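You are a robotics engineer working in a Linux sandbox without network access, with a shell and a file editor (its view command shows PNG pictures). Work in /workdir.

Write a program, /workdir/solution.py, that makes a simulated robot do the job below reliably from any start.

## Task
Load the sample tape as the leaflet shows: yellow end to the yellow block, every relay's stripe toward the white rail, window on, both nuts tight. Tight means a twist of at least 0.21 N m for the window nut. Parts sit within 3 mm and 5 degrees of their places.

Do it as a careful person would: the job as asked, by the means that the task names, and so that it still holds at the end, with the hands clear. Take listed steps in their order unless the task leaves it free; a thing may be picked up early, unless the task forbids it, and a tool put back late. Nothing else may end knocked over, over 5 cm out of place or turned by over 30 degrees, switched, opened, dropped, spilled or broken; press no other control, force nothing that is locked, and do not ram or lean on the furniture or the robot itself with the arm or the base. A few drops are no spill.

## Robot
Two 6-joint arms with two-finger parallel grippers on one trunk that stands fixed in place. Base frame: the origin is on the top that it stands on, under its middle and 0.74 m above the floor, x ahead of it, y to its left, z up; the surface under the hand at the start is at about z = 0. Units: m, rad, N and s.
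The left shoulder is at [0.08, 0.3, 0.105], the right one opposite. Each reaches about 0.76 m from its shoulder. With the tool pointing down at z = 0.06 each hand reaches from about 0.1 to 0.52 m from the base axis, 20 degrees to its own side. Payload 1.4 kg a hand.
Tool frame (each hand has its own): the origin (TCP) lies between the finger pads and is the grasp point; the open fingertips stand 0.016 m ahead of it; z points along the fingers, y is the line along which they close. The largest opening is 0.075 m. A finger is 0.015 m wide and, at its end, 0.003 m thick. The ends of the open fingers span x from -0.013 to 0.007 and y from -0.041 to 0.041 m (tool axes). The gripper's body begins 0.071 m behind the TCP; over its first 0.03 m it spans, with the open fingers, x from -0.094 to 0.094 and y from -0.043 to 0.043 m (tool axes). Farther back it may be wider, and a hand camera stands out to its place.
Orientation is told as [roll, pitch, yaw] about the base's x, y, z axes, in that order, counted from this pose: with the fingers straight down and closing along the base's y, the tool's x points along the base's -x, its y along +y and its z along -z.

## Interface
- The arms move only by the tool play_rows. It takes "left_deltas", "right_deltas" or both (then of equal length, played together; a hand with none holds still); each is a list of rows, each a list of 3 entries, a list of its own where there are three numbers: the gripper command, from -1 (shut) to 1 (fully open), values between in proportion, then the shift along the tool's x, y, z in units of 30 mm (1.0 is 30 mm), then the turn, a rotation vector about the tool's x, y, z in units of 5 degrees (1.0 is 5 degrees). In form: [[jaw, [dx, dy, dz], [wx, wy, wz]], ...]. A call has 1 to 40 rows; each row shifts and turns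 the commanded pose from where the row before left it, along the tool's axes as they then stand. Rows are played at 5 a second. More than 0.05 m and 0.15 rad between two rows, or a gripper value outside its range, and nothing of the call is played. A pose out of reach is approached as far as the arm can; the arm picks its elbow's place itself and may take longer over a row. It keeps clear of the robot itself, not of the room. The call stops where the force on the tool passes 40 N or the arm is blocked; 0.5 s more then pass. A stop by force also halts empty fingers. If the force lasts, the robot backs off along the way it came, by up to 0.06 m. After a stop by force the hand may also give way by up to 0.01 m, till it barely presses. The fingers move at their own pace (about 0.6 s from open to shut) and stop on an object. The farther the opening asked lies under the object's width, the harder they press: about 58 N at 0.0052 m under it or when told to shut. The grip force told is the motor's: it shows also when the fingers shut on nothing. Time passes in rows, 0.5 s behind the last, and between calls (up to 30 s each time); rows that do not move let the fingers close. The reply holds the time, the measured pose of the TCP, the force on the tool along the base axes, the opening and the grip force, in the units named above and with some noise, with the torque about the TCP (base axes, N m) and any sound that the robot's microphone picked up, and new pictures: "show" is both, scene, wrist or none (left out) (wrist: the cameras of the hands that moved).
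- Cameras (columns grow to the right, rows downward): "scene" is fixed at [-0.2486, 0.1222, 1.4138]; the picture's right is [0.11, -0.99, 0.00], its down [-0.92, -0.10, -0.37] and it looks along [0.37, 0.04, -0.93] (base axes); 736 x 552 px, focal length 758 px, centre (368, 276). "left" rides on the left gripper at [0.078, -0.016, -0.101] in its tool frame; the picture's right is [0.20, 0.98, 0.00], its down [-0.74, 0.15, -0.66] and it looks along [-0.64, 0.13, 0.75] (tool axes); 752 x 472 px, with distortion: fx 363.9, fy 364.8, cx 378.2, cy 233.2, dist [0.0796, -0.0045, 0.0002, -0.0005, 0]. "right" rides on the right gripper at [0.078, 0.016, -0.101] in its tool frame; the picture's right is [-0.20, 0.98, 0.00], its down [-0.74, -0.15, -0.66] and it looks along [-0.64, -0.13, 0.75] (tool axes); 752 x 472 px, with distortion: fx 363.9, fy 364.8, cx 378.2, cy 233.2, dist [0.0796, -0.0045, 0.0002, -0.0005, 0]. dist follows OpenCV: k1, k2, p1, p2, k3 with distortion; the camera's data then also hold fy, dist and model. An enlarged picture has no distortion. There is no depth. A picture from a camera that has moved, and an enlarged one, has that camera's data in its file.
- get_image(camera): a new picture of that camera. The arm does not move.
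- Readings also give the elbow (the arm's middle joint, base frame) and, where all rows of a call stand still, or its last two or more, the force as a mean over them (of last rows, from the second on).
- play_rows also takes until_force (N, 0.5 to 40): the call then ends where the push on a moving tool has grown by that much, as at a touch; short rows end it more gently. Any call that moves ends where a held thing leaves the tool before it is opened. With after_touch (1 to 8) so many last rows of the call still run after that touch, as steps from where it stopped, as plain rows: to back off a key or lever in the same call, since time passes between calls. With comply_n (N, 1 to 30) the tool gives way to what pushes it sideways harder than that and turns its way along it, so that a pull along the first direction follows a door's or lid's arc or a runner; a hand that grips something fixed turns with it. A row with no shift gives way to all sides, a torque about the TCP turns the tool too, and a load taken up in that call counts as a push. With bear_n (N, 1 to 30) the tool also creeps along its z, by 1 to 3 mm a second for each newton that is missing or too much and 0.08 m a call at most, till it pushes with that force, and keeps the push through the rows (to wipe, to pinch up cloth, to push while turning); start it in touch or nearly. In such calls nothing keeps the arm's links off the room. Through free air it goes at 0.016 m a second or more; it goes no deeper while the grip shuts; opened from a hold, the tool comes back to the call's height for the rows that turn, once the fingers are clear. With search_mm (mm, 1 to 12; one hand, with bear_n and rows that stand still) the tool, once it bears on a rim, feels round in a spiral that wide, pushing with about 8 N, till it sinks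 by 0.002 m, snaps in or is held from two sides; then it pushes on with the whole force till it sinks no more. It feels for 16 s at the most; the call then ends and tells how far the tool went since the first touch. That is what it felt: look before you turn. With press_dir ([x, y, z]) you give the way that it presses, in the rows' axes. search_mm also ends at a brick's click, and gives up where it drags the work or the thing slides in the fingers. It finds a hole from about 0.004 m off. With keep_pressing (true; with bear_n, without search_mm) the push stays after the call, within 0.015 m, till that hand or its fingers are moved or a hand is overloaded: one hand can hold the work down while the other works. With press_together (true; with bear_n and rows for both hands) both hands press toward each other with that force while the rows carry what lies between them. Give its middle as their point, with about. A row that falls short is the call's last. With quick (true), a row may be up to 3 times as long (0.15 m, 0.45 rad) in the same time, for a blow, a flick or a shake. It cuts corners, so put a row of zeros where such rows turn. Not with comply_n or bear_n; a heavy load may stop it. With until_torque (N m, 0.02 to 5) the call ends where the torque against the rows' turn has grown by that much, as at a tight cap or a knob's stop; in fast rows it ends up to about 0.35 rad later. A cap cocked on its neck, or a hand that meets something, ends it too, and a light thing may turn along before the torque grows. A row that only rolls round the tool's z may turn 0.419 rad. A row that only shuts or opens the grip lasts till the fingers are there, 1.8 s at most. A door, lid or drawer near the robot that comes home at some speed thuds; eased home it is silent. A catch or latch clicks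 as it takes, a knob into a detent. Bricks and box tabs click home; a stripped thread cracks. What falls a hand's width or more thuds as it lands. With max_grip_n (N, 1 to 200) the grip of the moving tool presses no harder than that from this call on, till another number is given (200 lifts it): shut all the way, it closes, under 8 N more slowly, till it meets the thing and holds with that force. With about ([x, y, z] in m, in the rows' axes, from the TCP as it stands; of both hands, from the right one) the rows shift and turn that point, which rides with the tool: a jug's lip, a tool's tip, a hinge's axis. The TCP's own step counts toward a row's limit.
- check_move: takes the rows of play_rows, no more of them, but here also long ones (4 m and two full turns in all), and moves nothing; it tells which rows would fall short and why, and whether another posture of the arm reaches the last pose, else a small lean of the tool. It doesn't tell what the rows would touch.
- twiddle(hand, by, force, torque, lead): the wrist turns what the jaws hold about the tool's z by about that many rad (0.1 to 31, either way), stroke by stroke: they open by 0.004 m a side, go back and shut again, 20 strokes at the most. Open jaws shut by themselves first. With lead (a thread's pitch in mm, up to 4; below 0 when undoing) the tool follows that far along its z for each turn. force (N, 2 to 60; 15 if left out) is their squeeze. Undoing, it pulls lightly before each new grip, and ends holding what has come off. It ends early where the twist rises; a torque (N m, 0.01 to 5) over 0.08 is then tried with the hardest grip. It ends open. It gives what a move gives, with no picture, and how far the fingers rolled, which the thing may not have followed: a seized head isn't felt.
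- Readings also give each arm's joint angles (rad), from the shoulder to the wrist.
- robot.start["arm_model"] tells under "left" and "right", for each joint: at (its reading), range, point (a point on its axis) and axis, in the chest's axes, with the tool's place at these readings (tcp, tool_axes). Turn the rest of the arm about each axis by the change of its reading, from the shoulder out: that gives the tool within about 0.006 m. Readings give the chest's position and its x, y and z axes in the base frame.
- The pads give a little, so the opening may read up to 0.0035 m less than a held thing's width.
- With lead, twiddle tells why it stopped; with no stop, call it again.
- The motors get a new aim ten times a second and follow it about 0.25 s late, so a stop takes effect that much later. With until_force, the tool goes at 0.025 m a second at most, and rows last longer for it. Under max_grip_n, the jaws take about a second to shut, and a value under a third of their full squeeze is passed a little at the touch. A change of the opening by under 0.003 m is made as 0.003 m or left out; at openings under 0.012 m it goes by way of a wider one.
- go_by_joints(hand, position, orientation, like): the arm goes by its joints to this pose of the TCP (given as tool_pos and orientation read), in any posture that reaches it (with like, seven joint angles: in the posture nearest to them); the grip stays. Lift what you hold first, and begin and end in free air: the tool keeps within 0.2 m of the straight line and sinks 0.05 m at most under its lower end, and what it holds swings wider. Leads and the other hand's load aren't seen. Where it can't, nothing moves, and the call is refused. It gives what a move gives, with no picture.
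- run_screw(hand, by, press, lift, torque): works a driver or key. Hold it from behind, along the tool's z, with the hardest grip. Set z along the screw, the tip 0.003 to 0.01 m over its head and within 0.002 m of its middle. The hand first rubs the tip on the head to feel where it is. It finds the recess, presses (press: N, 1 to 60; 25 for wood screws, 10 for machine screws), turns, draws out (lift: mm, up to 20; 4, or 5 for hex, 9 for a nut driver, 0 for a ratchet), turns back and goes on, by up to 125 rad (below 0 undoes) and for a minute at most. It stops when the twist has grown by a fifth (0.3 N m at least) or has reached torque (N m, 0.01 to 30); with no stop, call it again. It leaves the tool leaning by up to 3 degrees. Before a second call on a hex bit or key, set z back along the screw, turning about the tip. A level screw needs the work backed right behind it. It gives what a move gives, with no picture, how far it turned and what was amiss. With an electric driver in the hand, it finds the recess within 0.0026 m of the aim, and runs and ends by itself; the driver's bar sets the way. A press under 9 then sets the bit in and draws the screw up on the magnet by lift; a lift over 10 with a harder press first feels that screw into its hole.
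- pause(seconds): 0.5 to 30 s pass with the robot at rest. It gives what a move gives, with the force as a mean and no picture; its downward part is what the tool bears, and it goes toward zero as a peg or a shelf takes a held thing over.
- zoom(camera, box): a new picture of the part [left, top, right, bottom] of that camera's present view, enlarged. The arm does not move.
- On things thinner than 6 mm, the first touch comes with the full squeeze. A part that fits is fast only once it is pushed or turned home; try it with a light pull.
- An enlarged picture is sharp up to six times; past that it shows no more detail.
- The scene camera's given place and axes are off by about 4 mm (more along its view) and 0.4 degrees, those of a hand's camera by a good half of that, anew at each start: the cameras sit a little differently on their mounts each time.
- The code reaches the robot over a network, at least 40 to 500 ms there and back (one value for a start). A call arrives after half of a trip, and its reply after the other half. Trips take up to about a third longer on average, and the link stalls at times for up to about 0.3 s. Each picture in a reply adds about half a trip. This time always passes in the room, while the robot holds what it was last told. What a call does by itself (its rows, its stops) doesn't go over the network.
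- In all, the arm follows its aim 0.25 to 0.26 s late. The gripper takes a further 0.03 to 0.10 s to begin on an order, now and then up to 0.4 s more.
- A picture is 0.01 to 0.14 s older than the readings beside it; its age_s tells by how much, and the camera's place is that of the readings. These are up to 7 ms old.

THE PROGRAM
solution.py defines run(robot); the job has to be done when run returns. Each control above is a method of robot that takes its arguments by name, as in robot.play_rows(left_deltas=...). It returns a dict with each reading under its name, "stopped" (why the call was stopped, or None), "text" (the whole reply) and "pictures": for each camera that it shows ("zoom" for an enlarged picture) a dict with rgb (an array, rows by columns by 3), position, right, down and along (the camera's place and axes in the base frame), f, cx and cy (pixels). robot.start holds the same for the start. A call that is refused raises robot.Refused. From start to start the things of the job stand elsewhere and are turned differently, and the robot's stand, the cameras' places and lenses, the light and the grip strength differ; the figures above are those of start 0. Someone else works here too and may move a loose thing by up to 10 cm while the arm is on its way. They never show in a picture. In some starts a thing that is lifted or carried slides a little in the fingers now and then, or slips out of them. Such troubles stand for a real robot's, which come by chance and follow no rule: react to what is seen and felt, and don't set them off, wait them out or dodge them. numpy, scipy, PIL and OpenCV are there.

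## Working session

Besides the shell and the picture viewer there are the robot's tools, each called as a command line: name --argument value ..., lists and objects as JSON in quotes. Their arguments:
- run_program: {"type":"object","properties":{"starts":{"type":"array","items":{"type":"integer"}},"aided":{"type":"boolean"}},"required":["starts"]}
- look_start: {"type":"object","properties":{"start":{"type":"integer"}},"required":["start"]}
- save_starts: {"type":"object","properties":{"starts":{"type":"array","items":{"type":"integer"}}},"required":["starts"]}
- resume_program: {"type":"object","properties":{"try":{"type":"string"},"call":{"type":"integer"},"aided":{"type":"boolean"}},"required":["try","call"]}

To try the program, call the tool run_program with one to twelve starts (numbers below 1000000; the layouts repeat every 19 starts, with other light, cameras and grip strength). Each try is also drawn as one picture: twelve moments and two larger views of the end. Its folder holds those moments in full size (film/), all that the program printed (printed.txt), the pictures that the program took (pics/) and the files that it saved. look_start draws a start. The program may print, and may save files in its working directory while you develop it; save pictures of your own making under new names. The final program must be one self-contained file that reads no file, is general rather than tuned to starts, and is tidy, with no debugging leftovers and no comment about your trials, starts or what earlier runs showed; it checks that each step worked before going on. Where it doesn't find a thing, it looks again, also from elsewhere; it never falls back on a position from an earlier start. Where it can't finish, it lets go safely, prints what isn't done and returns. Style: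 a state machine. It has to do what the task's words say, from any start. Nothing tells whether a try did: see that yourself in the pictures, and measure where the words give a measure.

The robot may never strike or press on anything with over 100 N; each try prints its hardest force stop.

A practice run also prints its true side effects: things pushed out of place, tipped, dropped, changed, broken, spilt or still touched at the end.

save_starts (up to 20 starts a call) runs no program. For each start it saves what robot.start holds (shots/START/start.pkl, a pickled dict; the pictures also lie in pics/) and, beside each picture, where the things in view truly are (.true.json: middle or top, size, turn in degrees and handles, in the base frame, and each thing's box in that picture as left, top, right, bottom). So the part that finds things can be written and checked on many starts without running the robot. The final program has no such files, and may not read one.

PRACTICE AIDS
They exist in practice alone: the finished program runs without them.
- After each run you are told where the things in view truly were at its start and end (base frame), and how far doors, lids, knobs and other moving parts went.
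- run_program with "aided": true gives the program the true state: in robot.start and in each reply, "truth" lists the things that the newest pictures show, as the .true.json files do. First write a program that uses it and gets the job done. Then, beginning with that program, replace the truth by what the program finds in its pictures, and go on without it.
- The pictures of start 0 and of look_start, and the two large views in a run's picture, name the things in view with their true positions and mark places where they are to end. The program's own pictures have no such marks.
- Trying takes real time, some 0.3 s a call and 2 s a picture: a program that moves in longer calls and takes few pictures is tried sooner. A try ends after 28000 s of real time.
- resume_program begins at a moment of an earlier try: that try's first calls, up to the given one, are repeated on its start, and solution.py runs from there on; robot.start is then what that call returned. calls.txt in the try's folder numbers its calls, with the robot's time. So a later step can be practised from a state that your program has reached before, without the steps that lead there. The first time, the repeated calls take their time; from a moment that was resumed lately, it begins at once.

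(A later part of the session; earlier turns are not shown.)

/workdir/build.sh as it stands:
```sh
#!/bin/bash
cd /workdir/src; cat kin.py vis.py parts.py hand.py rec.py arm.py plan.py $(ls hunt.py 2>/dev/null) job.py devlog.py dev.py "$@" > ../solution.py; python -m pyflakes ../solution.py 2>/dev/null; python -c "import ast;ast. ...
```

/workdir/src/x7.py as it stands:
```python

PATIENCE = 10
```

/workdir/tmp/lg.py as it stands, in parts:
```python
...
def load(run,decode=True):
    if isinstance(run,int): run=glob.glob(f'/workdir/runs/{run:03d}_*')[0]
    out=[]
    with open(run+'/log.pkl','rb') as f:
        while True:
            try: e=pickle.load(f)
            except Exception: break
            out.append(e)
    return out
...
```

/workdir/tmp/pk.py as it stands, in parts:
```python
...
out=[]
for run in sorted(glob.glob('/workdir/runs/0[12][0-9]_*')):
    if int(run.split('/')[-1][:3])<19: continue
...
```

View /workdir/tmp/a.png

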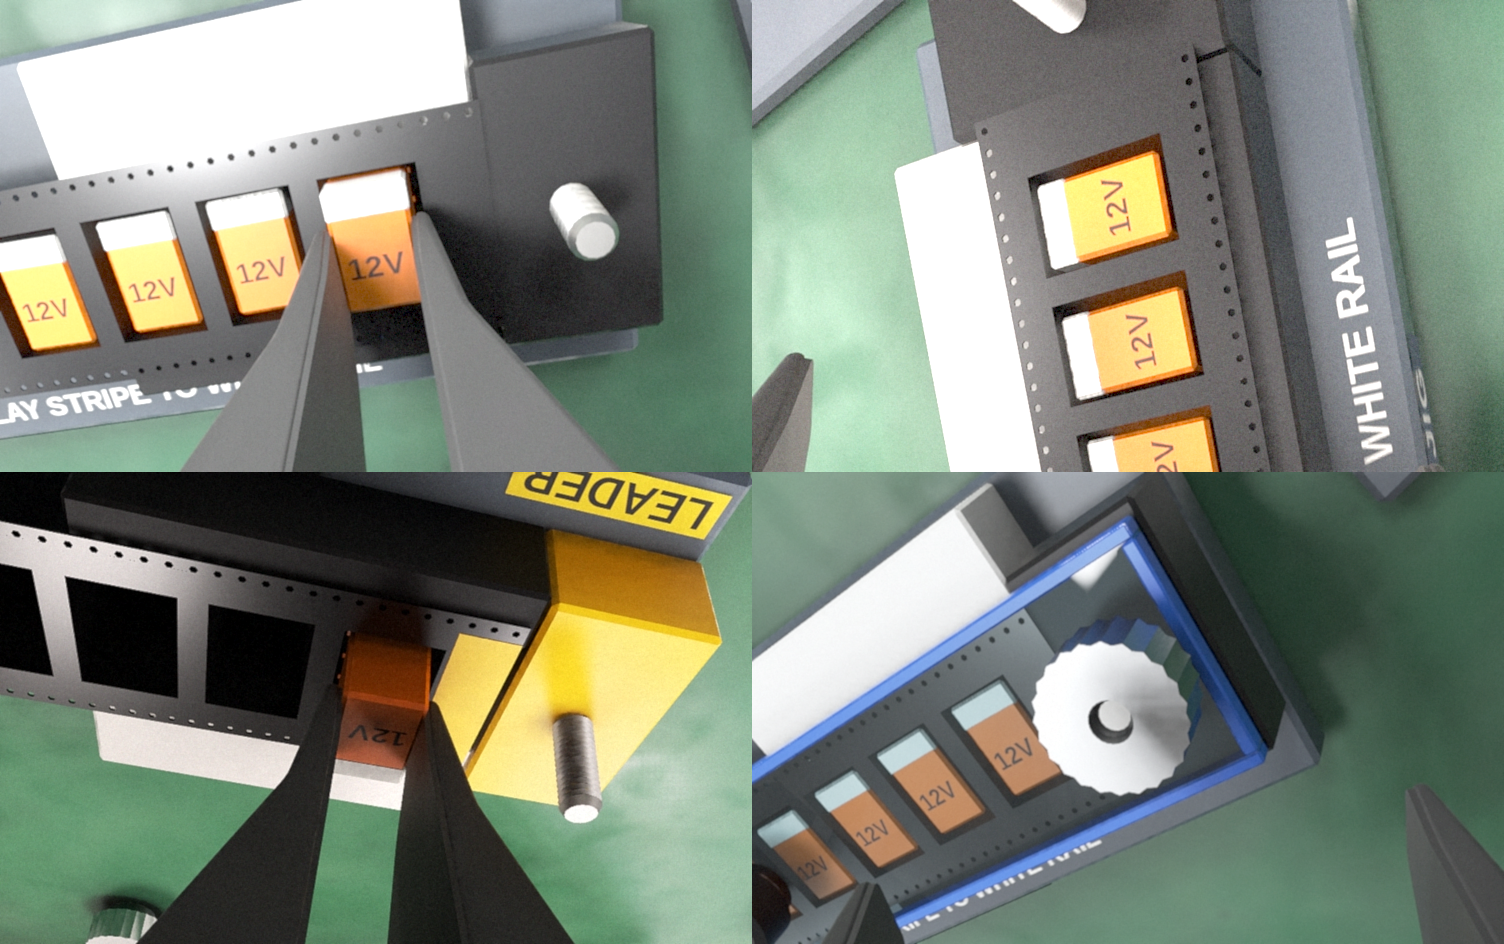

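```bash
cd /workdir/tmp; cat > sx.py <<'EOF'
from lg import *
import re
allc=[]
for run in sorted(glob.glob('/workdir/runs/0[12][0-9]_*')):
    if int(run.split('/')[-1][:3])<19 or int(run.split('/')[-1][:3]) in(20,21,25,28): continue
    try: f=open(run+'/log.pkl','rb')
    except OSError: continue
    miss=[];chk=[];pk=[];seated=False;rub=0;push=[];plan=None
    while True:
        try: nm,kw,r=pickle.load(f)
        except Exception: break
        if nm!='note': continue
        w=kw['what']
        if w=='plan' and not seated: plan=kw['side'][0]+str(tuple(int(x) for x in kw['choice'][1:]))
        if w=='miss' and not seated: miss.append(kw['off'])
        if w=='rub' and not seated: rub+=1
        if w=='step' and not seated: push.append(kw['push'])
        if w=='fit' and kw['kind']=='STRIP' and kw['step']=='check': seated=True; chk.append(kw['off'])
        if w=='fit' and kw['kind']=='STRIP' and kw['step']=='pockets': pk.append(kw['off'])
    if not chk: continue
    chk=np.array(chk)*1000; pk=np.array(pk)*1000
    print(run[-12:].replace('start',''),plan,'rub',rub,'miss x',np.round([m[0]*1000 for m in miss[-3:]],1),'z %.1f'%(miss[-1][2]*1000),'| check x',chk[:9,0].round(1),'| pock med %.1f'%np.median(pk[:,0]))
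EOF
python sx.py
```

```text
/019_19 l(1, 0) rub 0 miss x [-0.2  0.2  1.1] z 0.3 | check x [-0.3 -0.4 -1. ] | pock med 0.0
/019_20 r(1, 23) rub 0 miss x [ 1.3  0.4 -0.1] z 0.9 | check x [0.3] | pock med 0.0
/019_22 l(1, 23) rub 0 miss x [-0.1  0.1  0.6] z 1.1 | check x [-0.3] | pock med -0.0
/019_26 l(0, 23) rub 0 miss x [0.9 1.3 0.7] z 0.4 | check x [0.7 0.3 0.1] | pock med 0.1
/019_29 r(1, 0) rub 0 miss x [-0.5 -0.2 -0.4] z 0.2 | check x [0.4] | pock med 0.0
/019_36 l(0, 0) rub 1 miss x [ 0.6 -0.7  0.4] z 0.8 | check x [ 0.5 -0.  -0. ] | pock med 0.0
/022_21 l(1, 1) rub 0 miss x [0.6 0.5 0.2] z 0.7 | check x [-0.3  0.1] | pock med -0.0
/022_23 l(1, 0) rub 1 miss x [-0.5  1.6  0.3] z 0.2 | check x [-1.9 -0.4] | pock med -0.0
/022_24 l(1, 0) rub 0 miss x [-0.7  0.1  0.3] z -0.0 | check x [0.4 0.5] | pock med 0.1
/022_25 l(0, 0) rub 0 miss x [-1.9  0.3  0.2] z 0.7 | check x [1.2 0.3] | pock med 0.0
/022_27 l(0, 0) rub 1 miss x [0.  0.4 0.5] z 0.8 | check x [0.7 0.1] | pock med 0.1
/022_28 l(1, 0) rub 0 miss x [ 0.2  0.2 -0.3] z 0.5 | check x [0.5] | pock med 0.1
/023_30 l(0, 0) rub 0 miss x [-0.   0.1  0.2] z 0.6 | check x [ 0.7 -0.4] | pock med 0.0
/023_31 l(0, 0) rub 0 miss x [-0.4  0.3 -0.7] z 0.7 | check x [1.1 0.3] | pock med 0.0
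/023_32 l(1, 1) rub 1 miss x [-0.2  3.1 -0.3] z 0.8 | check x [-1.  -0.3] | pock med -0.0
/023_33 l(0, 23) rub 2 miss x [ 0.4 -2.   0.6] z 1.0 | check x [0.3 0.2] | pock med -0.0
/023_34 l(0, 0) rub 0 miss x [-1.   0.5  0.2] z 0.6 | check x [ 0.5 -0.8] | pock med -0.0
/023_35 l(0, 1) rub 0 miss x [-1.2 -0.  -0.1] z 0.6 | check x [0.2 0.5] | pock med 0.0
/024_37 l(0, 0) rub 2 miss x [ 0.2 -1.1  0.2] z 0.6 | check x [1.4] | pock med 0.0
/024_38 l(1, 0) rub 0 miss x [ 0.6  0.3 -0.2] z 0.7 | check x [-0.3  0.7] | pock med -0.0
/024_39 r(1, 23) rub 0 miss x [0.4 0.5 0.2] z 0.4 | check x [1.  0.6] | pock med 0.0
/024_41 l(1, 23) rub 0 miss x [-0.2 -0.1  0.4] z 0.9 | check x [-1.3  0.5] | pock med 0.0
/024_61 l(1, 0) rub 4 miss x [ 1.  -0.1  0. ] z 0.4 | check x [-1.   0.3] | pock med 0.0
/024_66 l(1, 0) rub 1 miss x [-0.5  0.4 -0.5] z 0.6 | check x [-1.6  0. ] | pock med 0.0
/026_45 l(0, 23) rub 0 miss x [1.2 0.9 1.5] z 0.1 | check x [ 0.3 -0.4 -0.5  0.6  0.2  0.6  0.2  0.6 -0.4] | pock med 0.0
/026_48 r(1, 0) rub 0 miss x [-0.4  0.7 -0.5] z 0.6 | check x [-0.3 -0.2 -0.1 -0.1 -0.1 -0.1 -0.1 -0.1 -0. ] | pock med -0.0
/026_56 l(0, 0) rub 0 miss x [0.  0.4 0.2] z 0.5 | check x [ 0.1 -0.8 -0.3 -0.2  0.1  0.  -0.1 -0.  -0.4] | pock med -0.0
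/026_59 l(1, 1) rub 0 miss x [0.7 1.4 0.1] z 0.2 | check x [-0.9 -0.  -0.3  0.2 -0.2 -0.   0.   0.  -0.1] | pock med -0.0
/026_62 l(1, 0) rub 0 miss x [1.1 0.1 0.5] z 0.8 | check x [ 0.2  0.6  0.2  0.3  0.2  0.6  0.2  0.2 -0.1] | pock med 0.0
/026_63 l(0, 0) rub 0 miss x [0.1 0.2 0.5] z 1.0 | check x [0.6 0.7 0.4 0.5 0.3 0.4 0.5 0.4 0.5] | pock med 0.0
029_101 l(0, 0) rub 2 miss x [0.1 1.3 0.4] z 0.5 | check x [0.4 0.6 0.3 0.6 0.4 0.5 0.3 0.4 0.3] | pock med 0.0
029_106 l(0, 0) rub 0 miss x [0.6 0.1 0.9] z 0.8 | check x [1.1 1.1 1.  1.2 1.  0.  0.  0.  0.2] | pock med 0.0
029_107 l(0, 0) rub 1 miss x [ 0.1  1.7 -0.3] z -0.4 | check x [-1.4 -0.3 -0.1 -0.3 -0.3 -0.4 -0.3 -0.3 -0.3] | pock med -0.0
029_108 l(1, 1) rub 0 miss x [-0.4 -0.1 -0.4] z -0.4 | check x [ 0.2  0.3  0.3  0.3  0.2  0.5  0.5 -0.2  0.4] | pock med 0.0
029_109 l(0, 23) rub 0 miss x [0.3 0.6 0.1] z -0.2 | check x [ 0.   0.1 -0.3  0.3 -0.4  0.1  0.  -0.  -0.2] | pock med -0.0
029_110 l(0, 0) rub 0 miss x [-0.3  1.2 -0.1] z 0.9 | check x [-0.2  0.5  0.6  0.7  0.  -0.2 -0.3 -0.2 -0.3] | pock med -0.0
```

```bash
cd /workdir; printf '\nPATIENCE = 11\n' > src/x7.py; ./build.sh x7.py
```

```text
(no output)
```

run_program --starts '[117]' --aided false

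```text
start 117: the program ran to its end; ended at 243 s after 119 calls; force stops 0; side effects: none; picture: runs/034_start117/film.png
truly, at the start (base frame, m): tape jig middle [0.262, 0.131, 0.029], turned -108.0 degrees; carrier strip middle [0.434, 0.533, 0.019], turned -97.0 degrees; relay middle [0.384, 0.251, 0.009], turned -75.0 degrees; relay middle [0.189, -0.231, 0.013], turned 88.0 degrees; relay middle [0.474, -0.166, 0.013], turned -122.0 degrees; relay middle [0.267, -0.272, 0.017], turned -8.0 degrees; relay middle [0.385, -0.082, 0.017], turned 120.0 degrees; relay middle [0.342, -0.143, 0.017], turned -98.0 degrees; relay middle [0.34, -0.209, 0.017], turned -170.0 degrees; relay middle [0.209, -0.124, 0.017], turned -90.0 degrees; jig window middle [0.187, 0.464, 0.018], turned 85.0 degrees; window nut middle [0.462, 0.084, 0.009], turned -47.0 degrees; window nut middle [0.248, -0.323, 0.012], turned 100.0 degrees; relay kit board middle [0.331, -0.175, 0.004], turned -92.0 degrees; window kit board middle [0.341, 0.474, 0.004], turned -88.0 degrees; leaflet middle [0.605, 0.097, 0.133], turned -90.0 degrees
truly, at the end (base frame, m): tape jig middle [0.262, 0.131, 0.029], turned -108.0 degrees; carrier strip middle [0.262, 0.131, 0.027], turned -108.0 degrees; relay middle [0.384, 0.251, 0.009], turned -75.0 degrees; relay middle [0.189, -0.231, 0.013], turned 88.0 degrees; relay middle [0.474, -0.166, 0.013], turned -122.0 degrees; relay middle [0.267, -0.272, 0.017], turned -8.0 degrees; relay middle [0.385, -0.082, 0.017], turned 120.0 degrees; relay middle [0.342, -0.143, 0.017], turned -98.0 degrees; relay middle [0.34, -0.209, 0.017], turned -170.0 degrees; relay middle [0.209, -0.124, 0.017], turned -90.0 degrees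; jig window middle [0.187, 0.464, 0.018], turned 85.0 degrees; window nut middle [0.462, 0.084, 0.009], turned -47.0 degrees; window nut middle [0.248, -0.323, 0.012], turned 100.0 degrees; window kit board middle [0.341, 0.474, 0.004], turned -88.0 degrees; relay kit board middle [0.331, -0.175, 0.004], turned -92.0 degrees; anti-static t-shirt middle [0.602, 0.573, 0.044], its own corners (two of the hem, then the upper outer ends) [[0.508, 0.564, 0.004], [0.613, 0.592, 0.002], [0.521, 0.443, 0.012], [0.532, 0.632, 0.001]], the middle of its top edge [0.712, 0.54, 0.005], 12% lying open
Not done: relay 1, relay 2, relay 3, relay 4, relay 5, relay 6, relay 7, relay 8, the window, the nut at the yellow block, the nut at the black block.
```

```bash
cd /workdir; cp old/final_032.py solution.py; cd tmp; python show.py 34_117 80 130 | cut -c1-200; python show.py -p 34_117 93,100,106,116 2 0.95
```

```text
80 172s gauge seen=True score=0.66 off[0.2 -0.1 -0.9|-0.8 -0.6 0.1]
80 172s calibrate n=25 rms=1.15 worst=5.24 (265 127 0 y-108 t0)
80 172s calibrate n=25 rms=1.15 worst=5.24 (265 127 0 y-108 t0)
80 172s  take_stock
80 172s leaflet scores=[0.78, 0.59, 0.58] (511 92 0 y-90 t0)
80 172s found strip things=[(np.float64(1.67), [0.438, 0.525, 0.004], -99), (np.float64(0.62), [0.234, 0.771, 0.004], 177), (np.float64(0.52), [0.333, 0.768, 0.004], -3), (np.float64(0.25), [0.468, 0.
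80 172s found window things=[(np.float64(1.93), [0.192, 0.462, 0.004], 84), (np.float64(1.54), [0.186, 0.411, 0.004], 84), (np.float64(1.44), [0.198, 0.525, 0.004], 84), (np.float64(1.3), [0.183, 0.36
80 172s found relay things=[(np.float64(1.19), [0.339, -0.147, 0.013], 0), (np.float64(1.18), [0.207, -0.129, 0.013], 0), (np.float64(1.15), [0.39, -0.084, 0.013], 0), (np.float64(1.15), [0.339, -0.20
80 172s found nut things=[(np.float64(1.44), [0.462, 0.081, 0.013], 0), (np.float64(1.32), [0.249, -0.33, 0.013], 0), (np.float64(0.86), [0.378, -0.09, 0.013], 0), (np.float64(0.84), [0.339, -0.225, 0
80 172s  choose
80 172s  inspect
82 206s  STRIP (437 528 3 y-97 t1) score=0.88 inspect
82 206s  approach
82 206s plan left choice=(0, 1, 23) cost=0.73 rest=None
84 209s  STRIP (438 527 3 y-97 t2) score=0.88 approach
84 209s  grasp
86 211s step off[-0.3 2.7 -8.9|0.0 0.0 0.0] push=0.20
87 212s step off[0.2 1.6 -2.9|0.0 0.0 0.2] push=1.10
88 213s step off[-0.4 1.2 -1.3|0.0 0.0 0.2] push=1.10
89 214s step off[0.7 0.2 2.3|0.0 0.0 0.1] push=0.60
90 215s closed opening=42.9 width=44.0 off[-1.3 -0.1 -3.4|-0.9 -0.0 0.1]
92 217s  STRIP (436 526 27 y-97 t2) score=0.88 held off[-2.6 -0.0 -2.8|-0.5 0.1 -0.3]
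92 217s  bring
94 222s  STRIP (219 141 70 y-108 t1) score=0.89 held off[-2.6 0.0 -2.8|-0.4 0.0 -0.3]
95 222s  JIG (266 127 -1 y-108 t0) score=0.66 wide
95 222s  insert
97 224s step off[0.3 2.6 -11.9|0.0 0.0 -0.5] push=-0.10
98 226s step off[0.3 -0.4 -3.7|0.0 0.0 -0.1] push=-0.50
99 226s step off[-0.4 -0.1 -2.8|0.0 0.0 -0.1] push=1.40
100 227s step off[-0.6 -0.0 -1.5|0.0 0.0 0.1] push=0.20
101 228s step off[0.0 0.3 -0.1|0.0 0.0 0.2] push=0.90
102 228s  STRIP (266 127 40 y-109 t1) score=0.89 held off[-2.6 0.0 -2.9|-0.3 0.0 -0.2]
102 228s  JIG (266 128 -1 y-109 t0) score=0.64 site off[-0.7 -0.4 -0.0|0.0 -0.1 -0.5]
102 228s miss off[1.2 0.6 25.0|0.3 -0.5 0.2]
102 228s step off[-0.2 1.1 -3.6|0.0 0.0 -0.2] push=0.90
103 229s step off[-0.3 -0.4 -1.4|0.0 0.0 -0.2] push=1.30
104 230s step off[0.2 -0.8 0.5|0.0 0.0 -0.1] push=1.20
105 230s step off[0.3 -0.4 0.7|0.0 0.0 -0.1] push=-0.10
105 230s step off[0.2 -0.5 -7.3|0.0 0.0 -0.1] push=-0.10
106 231s step off[-0.0 0.9 -4.4|0.0 0.0 0.3] push=0.20
107 232s step off[-0.5 -0.1 -2.4|0.0 0.0 -0.1] push=0.40
108 233s step off[-0.2 0.1 -0.4|0.0 0.0 -0.1] push=0.80
109 233s  STRIP (266 128 29 y-109 t1) score=0.90 held off[-2.6 0.1 -2.8|-0.3 0.0 -0.3]
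109 233s  JIG (266 128 -1 y-109 t0) score=0.61 site off[-0.5 0.0 -0.0|0.0 -0.0 -0.1]
109 233s miss off[0.0 -0.1 13.8|0.3 -0.4 -0.3]
109 233s step off[0.1 -0.3 -13.9|0.0 0.0 0.3] push=0.80
110 234s step off[-0.1 -0.4 -7.5|0.0 0.0 0.1] push=1.00
111 235s step off[0.3 0.2 -3.9|0.0 0.0 0.2] push=0.30
112 235s step off[-0.1 -0.4 -0.8|0.0 0.0 -0.1] push=2.00
112 235s miss off[-0.3 0.2 0.7|0.5 -0.3 0.1]
114 238s  choose
114 238s  check
116 239s  JIG (265 126 1 y-108 t0) score=0.65 wide
117 239s  STRIP (266 128 16 y-108 t0) score=0.86 check off[-1.8 0.9 -1.4|-0.1 -0.4 0.2] right_way=True
```

View /workdir/tmp/a.png

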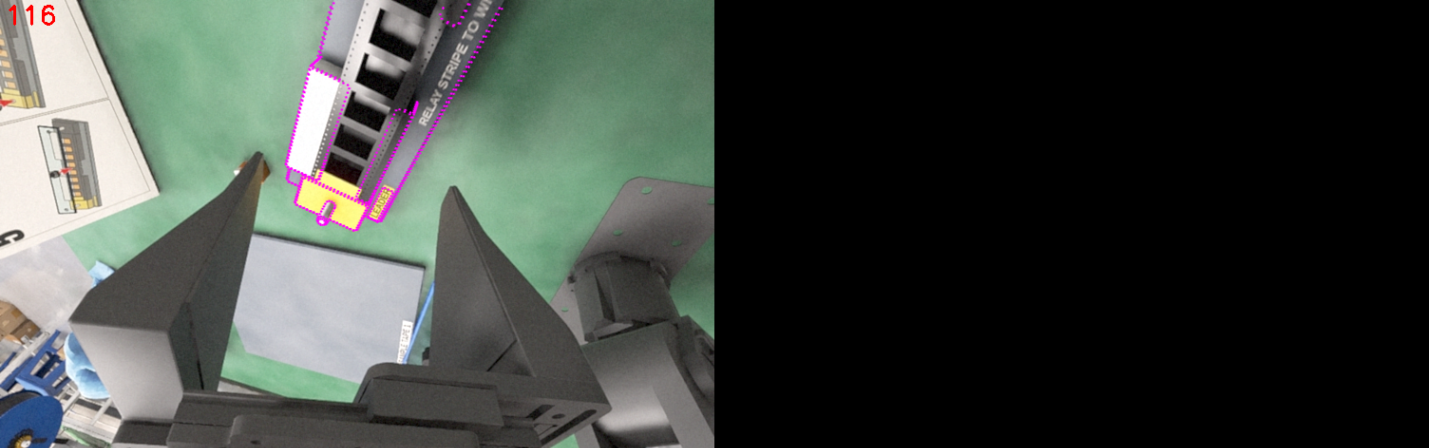

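```bash
cd /workdir && cmp solution.py old/final_032.py && echo same && wc solution.py && ls && ls tmp | head -50
```

```text
same
 1935 12340 97110 solution.py
build.sh
final.sh
old
pics
runs
shots
solution.py
src
start0
tmp
_lib.py
a.png
a11.py
a12.py
a13.py
a14.py
a6.py
a8.py
a8b.py
a9.py
b.png
b1.py
c.png
c1.py
c2.py
c3.py
cal.pkl
cal_fit.py
cal_reg.py
ck.py
cov.py
d1.py
ds.py
e1.py
e2.py
e3.py
e30.py
e31.py
e32.py
e33.py
ed.py
eight.py
ends.py
fake.py
fin.py
fin2.py
fin3.py
final.py
final_old.py
fing.py
fix1.py
g1.py
geo.py
geo2.py
geo_jig.py
geo_rest.py
geo_strip.py
h1.py
h1a.txt
h1b.txt
```

```bash
cd /workdir && sed -n 1,520p solution.py
```

```text
"""Loads the sample tape as the leaflet shows: the strip, eight relays, the window and two nuts, in that order.

The job is a state machine (see `State` and `Job` at the end):

    SURVEY -> GAUGE -> TAKE_STOCK -> CHOOSE -> INSPECT -> APPROACH -> GRASP -> BRING -> INSERT -> CHOOSE -> CHECK ...
    GRASP -> SET_DOWN -> INSPECT     when a part has to be turned over or handed to the other arm by way of the table
    CHECK -> TIGHTEN -> CHECK        for a nut
    SEARCH, SEEK_JIG                 when a thing is not where it was seen
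    RECOVER, PUT_ASIDE               when a step goes wrong

Things are found by fitting the edges of their shapes to the pictures of the hands' cameras. Since the arms' readings
are some millimetres and degrees off, each arm is first gauged against the jig, and a held part is steered to its seat
by pictures that show both.
"""
from contextlib import suppress
from enum import Enum, auto
from functools import lru_cache, reduce

import cv2
import numpy as np
from numpy.lib.stride_tricks import sliding_window_view
from scipy.optimize import least_squares
from scipy.spatial.transform import Rotation

# ---------------------------------------------------------------- geometry
# Poses are 4 x 4 matrices. The helpers also take stacks of vectors and of poses.

EX, EY, EZ = np.eye(3)
MM, DEG = 0.001, np.pi / 180
TOOL_DOWN = np.diag([-1.0, 1.0, -1.0])


def length(v):
    return np.linalg.norm(v, axis=-1)


def unit(v):
    return np.asarray(v, float) / np.maximum(length(v), 1e-12)[..., None]


def dot(a, b):
    return (a * b).sum(-1)


def wrap(angle):
    return (angle + np.pi) % (2 * np.pi) - np.pi


def around(angle):
    return np.stack([np.cos(angle), np.sin(angle), 0.0 * angle], -1)


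def angle_about(axis, a, b):
    return np.arctan2(dot(axis, np.cross(a, b)), dot(a, b) - dot(a, axis) * dot(b, axis))


def frame(R=np.eye(3), p=(0, 0, 0)):
    p = np.asarray(p, float)
    T = np.zeros(np.broadcast_shapes(R.shape[:-2], p.shape[:-1]) + (4, 4))
    T[..., :3, :3], T[..., :3, 3], T[..., 3, 3] = R, p, 1
    return T


def shift(p):
    return frame(p=p)


def spin(axis, angle, point=(0, 0, 0)):
    """A turn about an axis through a point."""
    vector = np.asarray(angle, float)[..., None] * axis
    R = Rotation.from_rotvec(vector.reshape(-1, 3)).as_matrix().reshape(vector.shape + (3,))
    return frame(R, point - rotate(R, point))


def rotate(T, vectors):
    R, vectors = T[..., :3, :3], np.asarray(vectors, float)
    return vectors @ R.T if R.ndim == 2 else np.einsum("...ij,...j->...i", R, vectors)


def carry(T, points):
    return rotate(T, points) + T[..., :3, 3]


def inverse(T):
    R = np.swapaxes(T[..., :3, :3], -1, -2)
    return frame(R, -rotate(R, T[..., :3, 3]))


def twist(T):
    return np.r_[T[:3, 3], Rotation.from_matrix(T[:3, :3]).as_rotvec()]


def untwist(step):
    return frame(cv2.Rodrigues(np.array(step[3:], float))[0], step[:3])


def between(A, B, share):
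    return A @ untwist(share * twist(inverse(A) @ B))


def apart(A, B):
    """Distance and angle between two poses."""
    step = twist(inverse(A) @ B)
    return length(step[:3]), length(step[3:])


def offset(A, B):
    """The shift and the turn about the vertical from one pose to another."""
    return np.r_[B[:3, 3] - A[:3, 3], twist(B @ inverse(A))[5]]


def lean(T):
    """The angle between a pose's z axis and the vertical."""
    return np.arccos(np.clip(T[..., 2, 2], -1, 1))


def heading(T):
    return np.arctan2(T[..., 1, 0], T[..., 0, 0])


class Kinematics:
    """One arm: a vertical joint, three parallel ones, and two that meet in the wrist."""
    USED = [0, 1, 3, 4, 5, 6]

    def __init__(self, model, chest):
        self.q0 = np.array(model["at"])[self.USED]
        self.low, self.high = np.array(model["range"])[self.USED].T
        self.points = np.array(model["point"])[self.USED] + chest
        self.axes = unit(np.array(model["axis"])[self.USED])
        self.tool0 = frame(Rotation.from_matrix(np.array(model["tool_axes"]).T).as_matrix(), model["tcp"] + chest)
        p, a = self.points, self.axes
        along = np.linalg.lstsq(np.column_stack([a[4], -a[5]]), p[5] - p[4], rcond=None)[0]
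        self.wrist0 = p[4] + along[0] * a[4]
        self.base = p[0] * [1, 1, 0]

    def links(self, q):
        links = [np.eye(4)]
        for k in range(6):
            links.append(links[-1] @ spin(self.axes[k], q[..., k] - self.q0[k], self.points[k]))
        return links[1:]

    def tool(self, q):
        return self.links(q)[-1] @ self.tool0

    def joints(self, T):
        """Joint angles for a tool pose, without regard to their ranges. Too far away, the elbow is straight."""
        p, a, n = self.points, self.axes, self.axes[1]
        moved = T @ inverse(self.tool0)
        d1 = angle_about(a[0], self.wrist0 - p[0], carry(moved, self.wrist0) - p[0])
        d1 = wrap(self.q0[0] + d1) - self.q0[0]
        moved = spin(a[0], -d1, p[0]) @ moved
        roll = rotate(moved, a[5])
        pitch = angle_about(n, a[4], np.sign(a[4] @ np.cross(n, a[5])) * np.cross(n, roll))
        pitched = spin(n, pitch)
        reach = carry(moved, self.wrist0) - rotate(pitched, self.wrist0 - p[3]) - p[1]
        upper, fore = p[2] - p[1], p[3] - p[2]
        l1, l2, l3 = (length(np.cross(n, v)) for v in (upper, fore, reach))
        bend = angle_about(n, upper, fore)
        d3 = np.sign(bend) * np.arccos(np.clip((l3 * l3 - l1 * l1 - l2 * l2) / (2 * l1 * l2), -1, 1)) - bend
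        d2 = angle_about(n, upper + rotate(spin(n, d3), fore), reach)
        d5 = angle_about(a[4], a[5], rotate(inverse(pitched), roll))
        d6 = angle_about(a[5], a[4], rotate(inverse(pitched @ spin(a[4], d5)) @ moved, a[4]))
        return self.q0 + np.stack([d1, d2, d3, wrap(pitch - d2 - d3), d5, d6], -1)

    def margin(self, q):
        """How far the joint that is nearest to an end of its range is from it."""
        return np.minimum(q - self.low, self.high - q).min(-1)


# ---------------------------------------------------------------- pictures and the shapes in them

WARM, PALE, DARK, BLUE = range(4)


def ramp(value, low, high):
    return np.clip((value - low) / (high - low), 0, 1)


def camera_pose(data):
    axes = np.column_stack([data["right"], data["down"], data["along"]])
    return frame(Rotation.from_matrix(axes).as_matrix(), data["position"])


def sample(image, pixels):
    pixels = np.asarray(pixels, np.float32)
    flat = pixels.reshape(len(pixels), -1, 2)
    values = cv2.remap(image, flat[..., 0], flat[..., 1], cv2.INTER_LINEAR, borderMode=cv2.BORDER_REPLICATE)
    return values.reshape(pixels.shape[:-1] + image.shape[2:])


def directions(tone, spread=3):
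    """For each of eight directions, how much of an edge lies across it at or next to each pixel."""
    gx, gy = cv2.Sobel(tone, -1, 1, 0) / 4, cv2.Sobel(tone, -1, 0, 1) / 4
    xx, xy, yy = (product @ np.ones(3, np.float32) for product in (gx * gx, gx * gy, gy * gy))
    strength, angle = (xx + yy) / (xx + yy + 0.15 ** 2), 0.5 * np.arctan2(2 * xy, xx - yy)
    layers = (strength * ((np.cos(angle - k * np.pi / 8) ** 2) ** 2) ** 2 for k in range(8))
    widened = (cv2.dilate(layer, np.ones((spread, spread))) for layer in layers)
    return np.array([cv2.GaussianBlur(layer, (0, 0), 0.8) for layer in widened], np.float32)


def direction_index(across):
    return np.round(np.arctan2(across[..., 1], across[..., 0]) * 8 / np.pi).astype(int) % 8


class Picture:
    """A picture without distortion, with the place of its camera."""

    def __init__(self, data):
        self.rgb, self.pose = data["rgb"], camera_pose(data)
        self.f, self.centre = data["f"], np.array([data["cx"], data["cy"]]) - 0.5
        self.height, self.width = self.rgb.shape[:2]
        self.hidden = np.zeros((self.height, self.width), np.uint8)

    @property
    @lru_cache(6)
    def tone(self):
        return cv2.GaussianBlur(np.log(self.rgb.astype(np.float32) + 40), (0, 0), 0.7)

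    @lru_cache(3)
    def layers(self, shrink):
        return directions(cv2.resize(self.tone, None, fx=1 / shrink, fy=1 / shrink, interpolation=cv2.INTER_AREA))

    @property
    @lru_cache(3)
    def colours(self):
        """How orange or yellow, white, black and blue each pixel is. Glare pales orange; shade greys white."""
        r, g, b = cv2.split(cv2.GaussianBlur(self.rgb.astype(np.float32), (0, 0), 0.7))
        least, most = np.minimum(np.minimum(r, g), b), np.maximum(np.maximum(r, g), b)
        warm = ramp((r - b) / (r + 15) + 0.1 * ramp(r, 170, 220), 0.27, 0.42) * ramp((r + 5) / (g + 5), 0.88, 0.98)
        pale = (0.4 * ramp(least, 25, 45) + 0.6 * ramp(least, 90, 210)) * ramp(least / (most + 1), 0.7, 0.82)
        blue = ramp((b - r) / (b + 15), 0.25, 0.45) * ramp((b + 5) / (g + 5), 1.05, 1.25)
        return cv2.merge([warm, pale, ramp(most, 90, 40), blue])

    @property
    def eye(self):
        return self.pose[:3, 3]

    def scale(self, point):
        """Pixels to a millimetre at a point."""
        return MM * self.f / length(point - self.eye)

    def pixels(self, points):
        """Pixels of points that are given in the camera's axes."""
        return self.centre + self.f * points[..., :2] / np.maximum(points[..., 2:], 1e-3)

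    def project(self, points):
        return self.pixels(carry(inverse(self.pose), points))

    def rays(self, pixels):
        xy = (np.asarray(pixels, float) - self.centre) / self.f
        return rotate(self.pose, np.concatenate([xy, np.ones_like(xy[..., :1])], -1))

    def at_height(self, pixels, z):
        rays = self.rays(pixels)
        return self.eye + rays * (z - self.eye[2]) / np.minimum(rays[..., 2:], -1e-3)

    def shows(self, pixels, border=3):
        u, v = np.moveaxis(np.round(pixels).astype(int), -1, 0)
        inside = (u >= border) & (v >= border) & (u < self.width - border) & (v < self.height - border)
        return inside & (self.hidden[np.clip(v, 0, self.height - 1), np.clip(u, 0, self.width - 1)] == 0)

    def sees(self, points, others=()):
        """Which of the points are in view and not behind one of the other things."""
        seen = self.shows(self.project(points)) & (dot(points - self.eye, self.pose[:3, 2]) > 0.02)
        for other in others:
            seen &= ~other.hides(points, self.eye)
        return seen

    def hiding(self, points, others):
        """Those of the other things that hide one of the points."""
        return [other for other in others if other.hides(points, self.eye).any()]

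    def swung(self, pose, step):
        """The pose turned about the camera so that it appears shifted by so many pixels."""
        pixel = self.project(pose[:3, 3])
        return spin(np.cross(unit(self.rays(pixel)), unit(self.rays(pixel + step))), 1.0, self.eye) @ pose


class Shape:
    """A part's edges (points with the two faces that meet there), coloured spots and convex solids, drawn in mm."""

    def __init__(self, spacing):
        self.spacing, self.rows, self.paints, self.solids = spacing, [], [], []

    def edge(self, a, b, n1, n2=None, weight=1.0, smooth=False):
        a, b = np.asarray(a, float), np.asarray(b, float)
        count = max(1, int(round(length(b - a) / self.spacing)))
        for s in (np.arange(count) + 0.5) / count:
            self.rows.append(np.r_[MM * (a + s * (b - a)), unit(b - a), n1, n1 if n2 is None else n2, smooth, weight])

    def outline(self, corners, normal, weight=1.0):
        for a, b in zip(corners, corners[1:] + corners[:1]):
            self.edge(a, b, normal, weight=weight)

    def patch(self, x0, x1, y0, y1, z, weight=1.0):
        self.outline([(x0, y0, z), (x1, y0, z), (x1, y1, z), (x0, y1, z)], EZ, weight)

    def paint(self, low, high, normal, colour, present=1, spacing=None):
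        """A flat field, between two corners, that has a colour or lacks it."""
        size = np.subtract(high, low)
        counts = np.maximum(np.round(np.abs(size) / (spacing or 2 * self.spacing)), 1).astype(int)
        area = np.prod(np.abs(size[size != 0])) / counts.prod()
        for cell in np.ndindex(*counts):
            middle = low + size * (np.array(cell) + 0.5) / counts
            self.paints.append(np.r_[MM * middle, normal, colour, present, area])

    def block(self, low, high):
        offsets = MM * np.r_[np.maximum(low, high), -np.minimum(low, high)]
        self.solids.append((np.vstack([np.eye(3), -np.eye(3)]), offsets))

    def box(self, low, high, bevel=0.0, foot=0.3, weight=1.0, solid=True):
        """A box between two corners; its lower edges count with the share `foot` of the weight."""
        low, high = np.minimum(low, high), np.maximum(low, high)
        ends = {-1: low + bevel, 1: high - bevel}
        if solid:
            self.block(low + bevel / 2, high - bevel / 2)
        for k in range(3):
            i, j = (k + 1) % 3, (k + 2) % 3
            for si, sj in ((-1, -1), (-1, 1), (1, -1), (1, 1)):
                a = np.zeros(3)
                a[i], a[j] = ends[si][i], ends[sj][j]
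                b = a.copy()
                a[k], b[k] = ends[-1][k], ends[1][k]
                n1, n2 = si * np.eye(3)[i], sj * np.eye(3)[j]
                share = weight * (foot if (n1 + n2)[2] < 0 else 1.0)
                if share and bevel:
                    for n in (n1, n2):
                        self.edge(a + bevel * n, b + bevel * n, n, unit(n1 + n2), share)
                elif share:
                    self.edge(a, b, n1, n2, share)

    def ring(self, x, y, z, radius, face1, face2, weight=1.0):
        """A circle between two faces, each given by the outward and the upward part of its normal."""
        count = max(12, int(round(2 * np.pi * radius / self.spacing)))
        for out in around(np.arange(count) * 2 * np.pi / count):
            n1, n2 = (unit(r * out + h * EZ) for r, h in (face1, face2))
            self.rows.append(np.r_[MM * (np.array([x, y, z]) + radius * out), np.cross(EZ, out), n1, n2, 0, weight])

    def lathe(self, x, y, profile, weights):
        """A round body from its (radius, height) points, lowest first, with a weight for the circle at each."""
        faces = [(0, -1)] + [(z1 - z0, r0 - r1) for (r0, z0), (r1, z1) in zip(profile, profile[1:])] + [(0, 1)]
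        for k, (radius, z) in enumerate(profile):
            if weights[k]:
                self.ring(x, y, z, radius, faces[k], faces[k + 1], weights[k])
        step, axis, sides = np.pi / 24, np.array([x, y, 0]), around(np.arange(12) * np.pi / 6)
        for (r0, z0), (r1, z1) in zip(profile, profile[1:]):
            if r0 == r1:
                for a in np.arange(48) * step:
                    p = axis + r0 * around(a)
                    self.edge(p + z0 * EZ, p + z1 * EZ, around(a - step / 2), around(a + step / 2), smooth=True)
                self.solids.append((np.vstack([sides, EZ, -EZ]), MM * np.r_[sides @ axis + 0.95 * r0, z1, -z0]))

    def add(self, other, offset):
        """Takes in another shape at an offset in metres."""
        self.rows += [np.r_[row[:3] + offset, row[3:]] for row in other.rows]
        self.solids += [(normals, offsets + normals @ offset) for normals, offsets in other.solids]
        return self.finish()

    def finish(self):
        rows, paints = np.array(self.rows), np.array(self.paints).reshape(-1, 9)
        self.points, self.tangents, self.n1, self.n2 = (rows[:, i:i + 3] for i in (0, 3, 6, 9))
        self.smooth, self.weight = rows[:, 12] > 0, rows[:, 13]
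        self.spots, self.spot_normals = paints[:, :3], paints[:, 3:6]
        self.colour, self.present, self.area = paints[:, 6].astype(int), paints[:, 7], paints[:, 8]
        self.low, self.high = self.points.min(0), self.points.max(0)
        return self

    def gap(self, points):
        """About how far each point is from the solids; below zero inside one."""
        return np.min([(points @ normals.T - offsets).max(-1) for normals, offsets in self.solids], 0)

    def covers(self, points, eye):
        """Which of the points lie behind one of the solids, seen from the eye."""
        sight, distance, middle = unit(eye - points), length(eye - points), (self.low + self.high) / 2
        covered = length(np.cross(middle - eye, sight)) < 0.6 * length(self.high - self.low)
        points, sight, distance, behind = points[covered], sight[covered], distance[covered], False
        for normals, offsets in self.solids:
            rate, room = normals @ sight.T, offsets[:, None] - 1e-4 - normals @ points.T
            t = room / np.where(np.abs(rate) < 1e-9, 1e-9, rate)
            behind |= np.maximum(np.where(rate < 0, t, 0).max(0), 0) < np.where(rate >= 0, t, distance).min(0)
        covered[covered] = behind
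        return covered

    def visible(self, eye):
        """Indices of the edge points that can be seen from the eye."""
        d1, d2 = dot(self.n1, eye - self.points), dot(self.n2, eye - self.points)
        index = np.flatnonzero((d1 * d2 < 0) | ((d1 > 0) & ~self.smooth))
        return index[~self.covers(self.points[index], eye)]

    def colouring(self, picture, pose, others=()):
        """The area in square mm that each coloured spot shows, and the colours that the picture has there."""
        eye, spots = carry(inverse(pose), picture.eye), carry(pose, self.spots)
        areas = self.area * np.maximum(dot(self.spot_normals, unit(eye - self.spots)), 0) * picture.sees(spots, others)
        return areas, sample(picture.colours, picture.project(spots))


class Edges:
    """The edge points of a shape as one picture should show them."""

    def __init__(self, picture, shape, pose, others=()):
        self.picture, self.seen = picture, inverse(picture.pose) @ pose
        index = shape.visible(inverse(self.seen)[:3, 3])
        self.index = index[picture.sees(carry(pose, shape.points[index]), others)]
        self.points, self.weight = shape.points[self.index], shape.weight[self.index]
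        self.local = carry(self.seen, self.points)
        self.pixels = picture.pixels(self.local)
        ahead = carry(self.seen, self.points + 1e-4 * shape.tangents[self.index])
        self.along = unit(picture.pixels(ahead) - self.pixels)
        self.across = self.along[:, ::-1] * [-1, 1]

    def match(self, reach):
        """For each point, the offset to the likeliest edge within reach pixels and the trust in it."""
        line = self.pixels[:, None] + np.arange(-reach - 2, reach + 3)[None, :, None] * self.across[:, None]
        tone = sum(sample(self.picture.tone, line + s * self.along[:, None]) for s in (-1.5, 0, 1.5)) / 3
        strength = length(tone[:, 2:] - tone[:, :-2])
        left, mid, right = strength[:, :-2], strength[:, 1:-1], strength[:, 2:]
        steps = np.arange(-reach, reach + 1)
        trust = np.where((mid >= left) & (mid > right), mid ** 2 / (mid ** 2 + 0.1 ** 2), 0)
        best = np.argmax(trust * mid ** 0.4 * np.exp(-0.5 * (steps / (0.6 * reach)) ** 2), 1)
        left, mid, right, trust = (a[np.arange(len(best)), best] for a in (left, mid, right, trust))
        return steps[best] + np.clip(0.5 * (right - left) / np.maximum(2 * mid - left - right, 1e-6), -0.5, 0.5), trust

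    def slopes(self):
        """Pixels across each edge for a shift and a turn of the shape in its own axes."""
        (x, y, z), (nx, ny) = self.local.T, self.across.T
        push = (self.picture.f / z)[:, None] * np.column_stack([nx, ny, -(nx * x + ny * y) / z]) @ self.seen[:3, :3]
        return np.hstack([push, np.cross(self.points, push)])

    def slide(self, reach, shrink):
        """The shift, within reach pixels, that lays the points best on the picture's edges, and how well they lie."""
        if len(self.index) < 10:
            return np.zeros(2), 0.0
        n = int(reach / shrink) + 1
        layers = np.pad(self.picture.layers(shrink), ((0, 0), (n, n + 1), (n, n + 1)), constant_values=0.15)
        total = np.zeros((2 * n + 1, 2 * n + 1), np.float32)
        cells = ((self.pixels + 0.5) / shrink).astype(int)
        for k, (u, v), weight in zip(direction_index(self.across), cells, self.weight):
            total += weight * layers[k, v:v + 2 * n + 1, u:u + 2 * n + 1]
        v, u = np.unravel_index(np.argmax(total), total.shape)
        return shrink * np.array([u - n, v - n], float), total[v, u] / self.weight.sum()


class Fit:
    """The pose near a guess in which a shape's edges lie best on the edges in the pictures, with a score from 0 to 1.
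    The edges are sought within each of the reaches in turn; the slack is how far the guess may be off."""

    def __init__(self, pictures, shape, guess, reaches, slack=(0.02,) * 3 + (0.3,) * 3, axes=np.eye(3), others=()):
        scaled = np.kron(np.eye(2), axes) / np.array(slack)[:, None]
        pose, prior = guess, scaled.T @ scaled
        self.pose, self.score, self.bonus, self.count, self.information = guess, 0.0, 0.0, 0, prior
        for reach in reaches:
            views = [Edges(picture, shape, pose, others) for picture in pictures]
            views = [edges for edges in views if len(edges.index) > 3]
            if not views:
                return
            offset, trust = map(np.concatenate, zip(*(edges.match(reach) for edges in views)))
            slopes = np.vstack([edges.slopes() for edges in views])
            weight = np.concatenate([edges.weight for edges in views])
            drift, step, width = twist(inverse(guess) @ pose), np.zeros(6), 0.35 * reach
            for _ in range(4):
                w = weight * trust / (1 + ((offset - slopes @ step) / width) ** 2) ** 2 / (4 * width ** 2 + 2)
                information = slopes.T @ (slopes * w[:, None]) + prior
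                step = np.linalg.solve(information, slopes.T @ (w * offset) - prior @ drift)
            pose = pose @ untwist(step)
        self.pose, self.count, self.information = pose, len(offset), information
        closeness = np.exp(-0.5 * ((offset - slopes @ step) / (0.6 * reaches[-1])) ** 2)
        self.score = float(weight @ (trust * closeness) / weight.sum())


# ---------------------------------------------------------------- the parts

STUD_X, STUD_TOP, BLOCK_TOP, PLATE_TOP = 0.122, 0.0585, 0.0375, 0.016
POCKET_PITCH = 0.024


def jig_shape(spacing=3):
    """x from the yellow to the black block, y toward the white rail, z = 0 at the table."""
    s = Shape(spacing)
    s.box((-138, -45, 2), (138, 45, 16), 1.5)
    for end in (-1, 1):
        s.box((end * 106.5, -28, 14), (end * 138, 28, 37.5), 1.0, foot=0)
        s.box((end * 26, 15.15, 14), (end * 106.5, 43.15, 35.8), 0.8, foot=0)
        s.box((end * 26, -15.15, 14), (end * 106.5, -27.15, 35.8), 0.8, foot=0)
        s.lathe(end * 122, 0, [(4, 37.5), (4, 56.9), (3, 58.5)], (0.3, 0.5, 1))
        s.paint((end * 30, 18, 35.8), (end * 103, 40, 35.8), EZ, PALE, spacing=12)
        s.paint((end * 109, -25, 37.5), (end * 135, 25, 37.5), EZ, WARM, end < 0, 7)
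    s.patch(-136.5, -100.4, -41.5, -32.5, 16)
    return s.finish()


def strip_shape(spacing=2):
    """x from the yellow end on, z = 0 under the pockets."""
    s = Shape(spacing)
    s.patch(-106, 106, -22, 22, 21)
    for x in (np.arange(8) - 3.5) * 24:
        s.patch(x - 9.3, x + 9.3, -13.3, 13.3, 21)
        s.box((x - 9.85, -13.8, 0), (x + 9.85, 13.8, 20), foot=1, weight=0.3, solid=False)
        if x < 84:
            s.block((x + 9.3, -13.8, 0), (x + 14.7, 13.8, 21))
    s.edge((-94.2, -18, 21), (-94.2, 18, 21), EZ)
    for side in (-1, 1):
        s.block((-106, side * 13.3, 20.5), (106, side * 22, 21))
        s.block((-93.8, side * 13.3, 0), (93.8, side * 13.8, 21))
        s.block((side * 93.3, -13.3, 20.5), (side * 106, 13.3, 21))
        s.block((side * 93.3, -13.3, 0), (side * 93.8, 13.3, 21))
        s.edge((-106, side * 18, 21), (-94.2, side * 18, 21), EZ)
        s.paint((side * 96, -16, 21), (side * 104, 16, 21), EZ, WARM, side < 0)
    return s.finish()


def window_shape(spacing=3):
    """x along its length, z = 0 under its frame; the knob stands in the middle."""
    s = Shape(spacing)
    for side in (-1, 1):
        s.box((-136, side * 26, 0), (136, side * 23, 5.1), 0.5, foot=1)
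        s.box((side * 136, -23, 0), (side * 133, 23, 5.1), 0.5, foot=1, weight=2)
        s.ring(side * 122, 0, 5, 4.9, (0, 1), (0, 1), 0.5)
        s.paint((-134, side * 24, 5.1), (134, side * 25, 5.1), EZ, BLUE, spacing=12)
    s.lathe(0, 0, [(8, 5), (8, 9), (11, 11), (11, 23), (9, 25)], (1, 0, 2, 2, 2))
    return s.finish()
```

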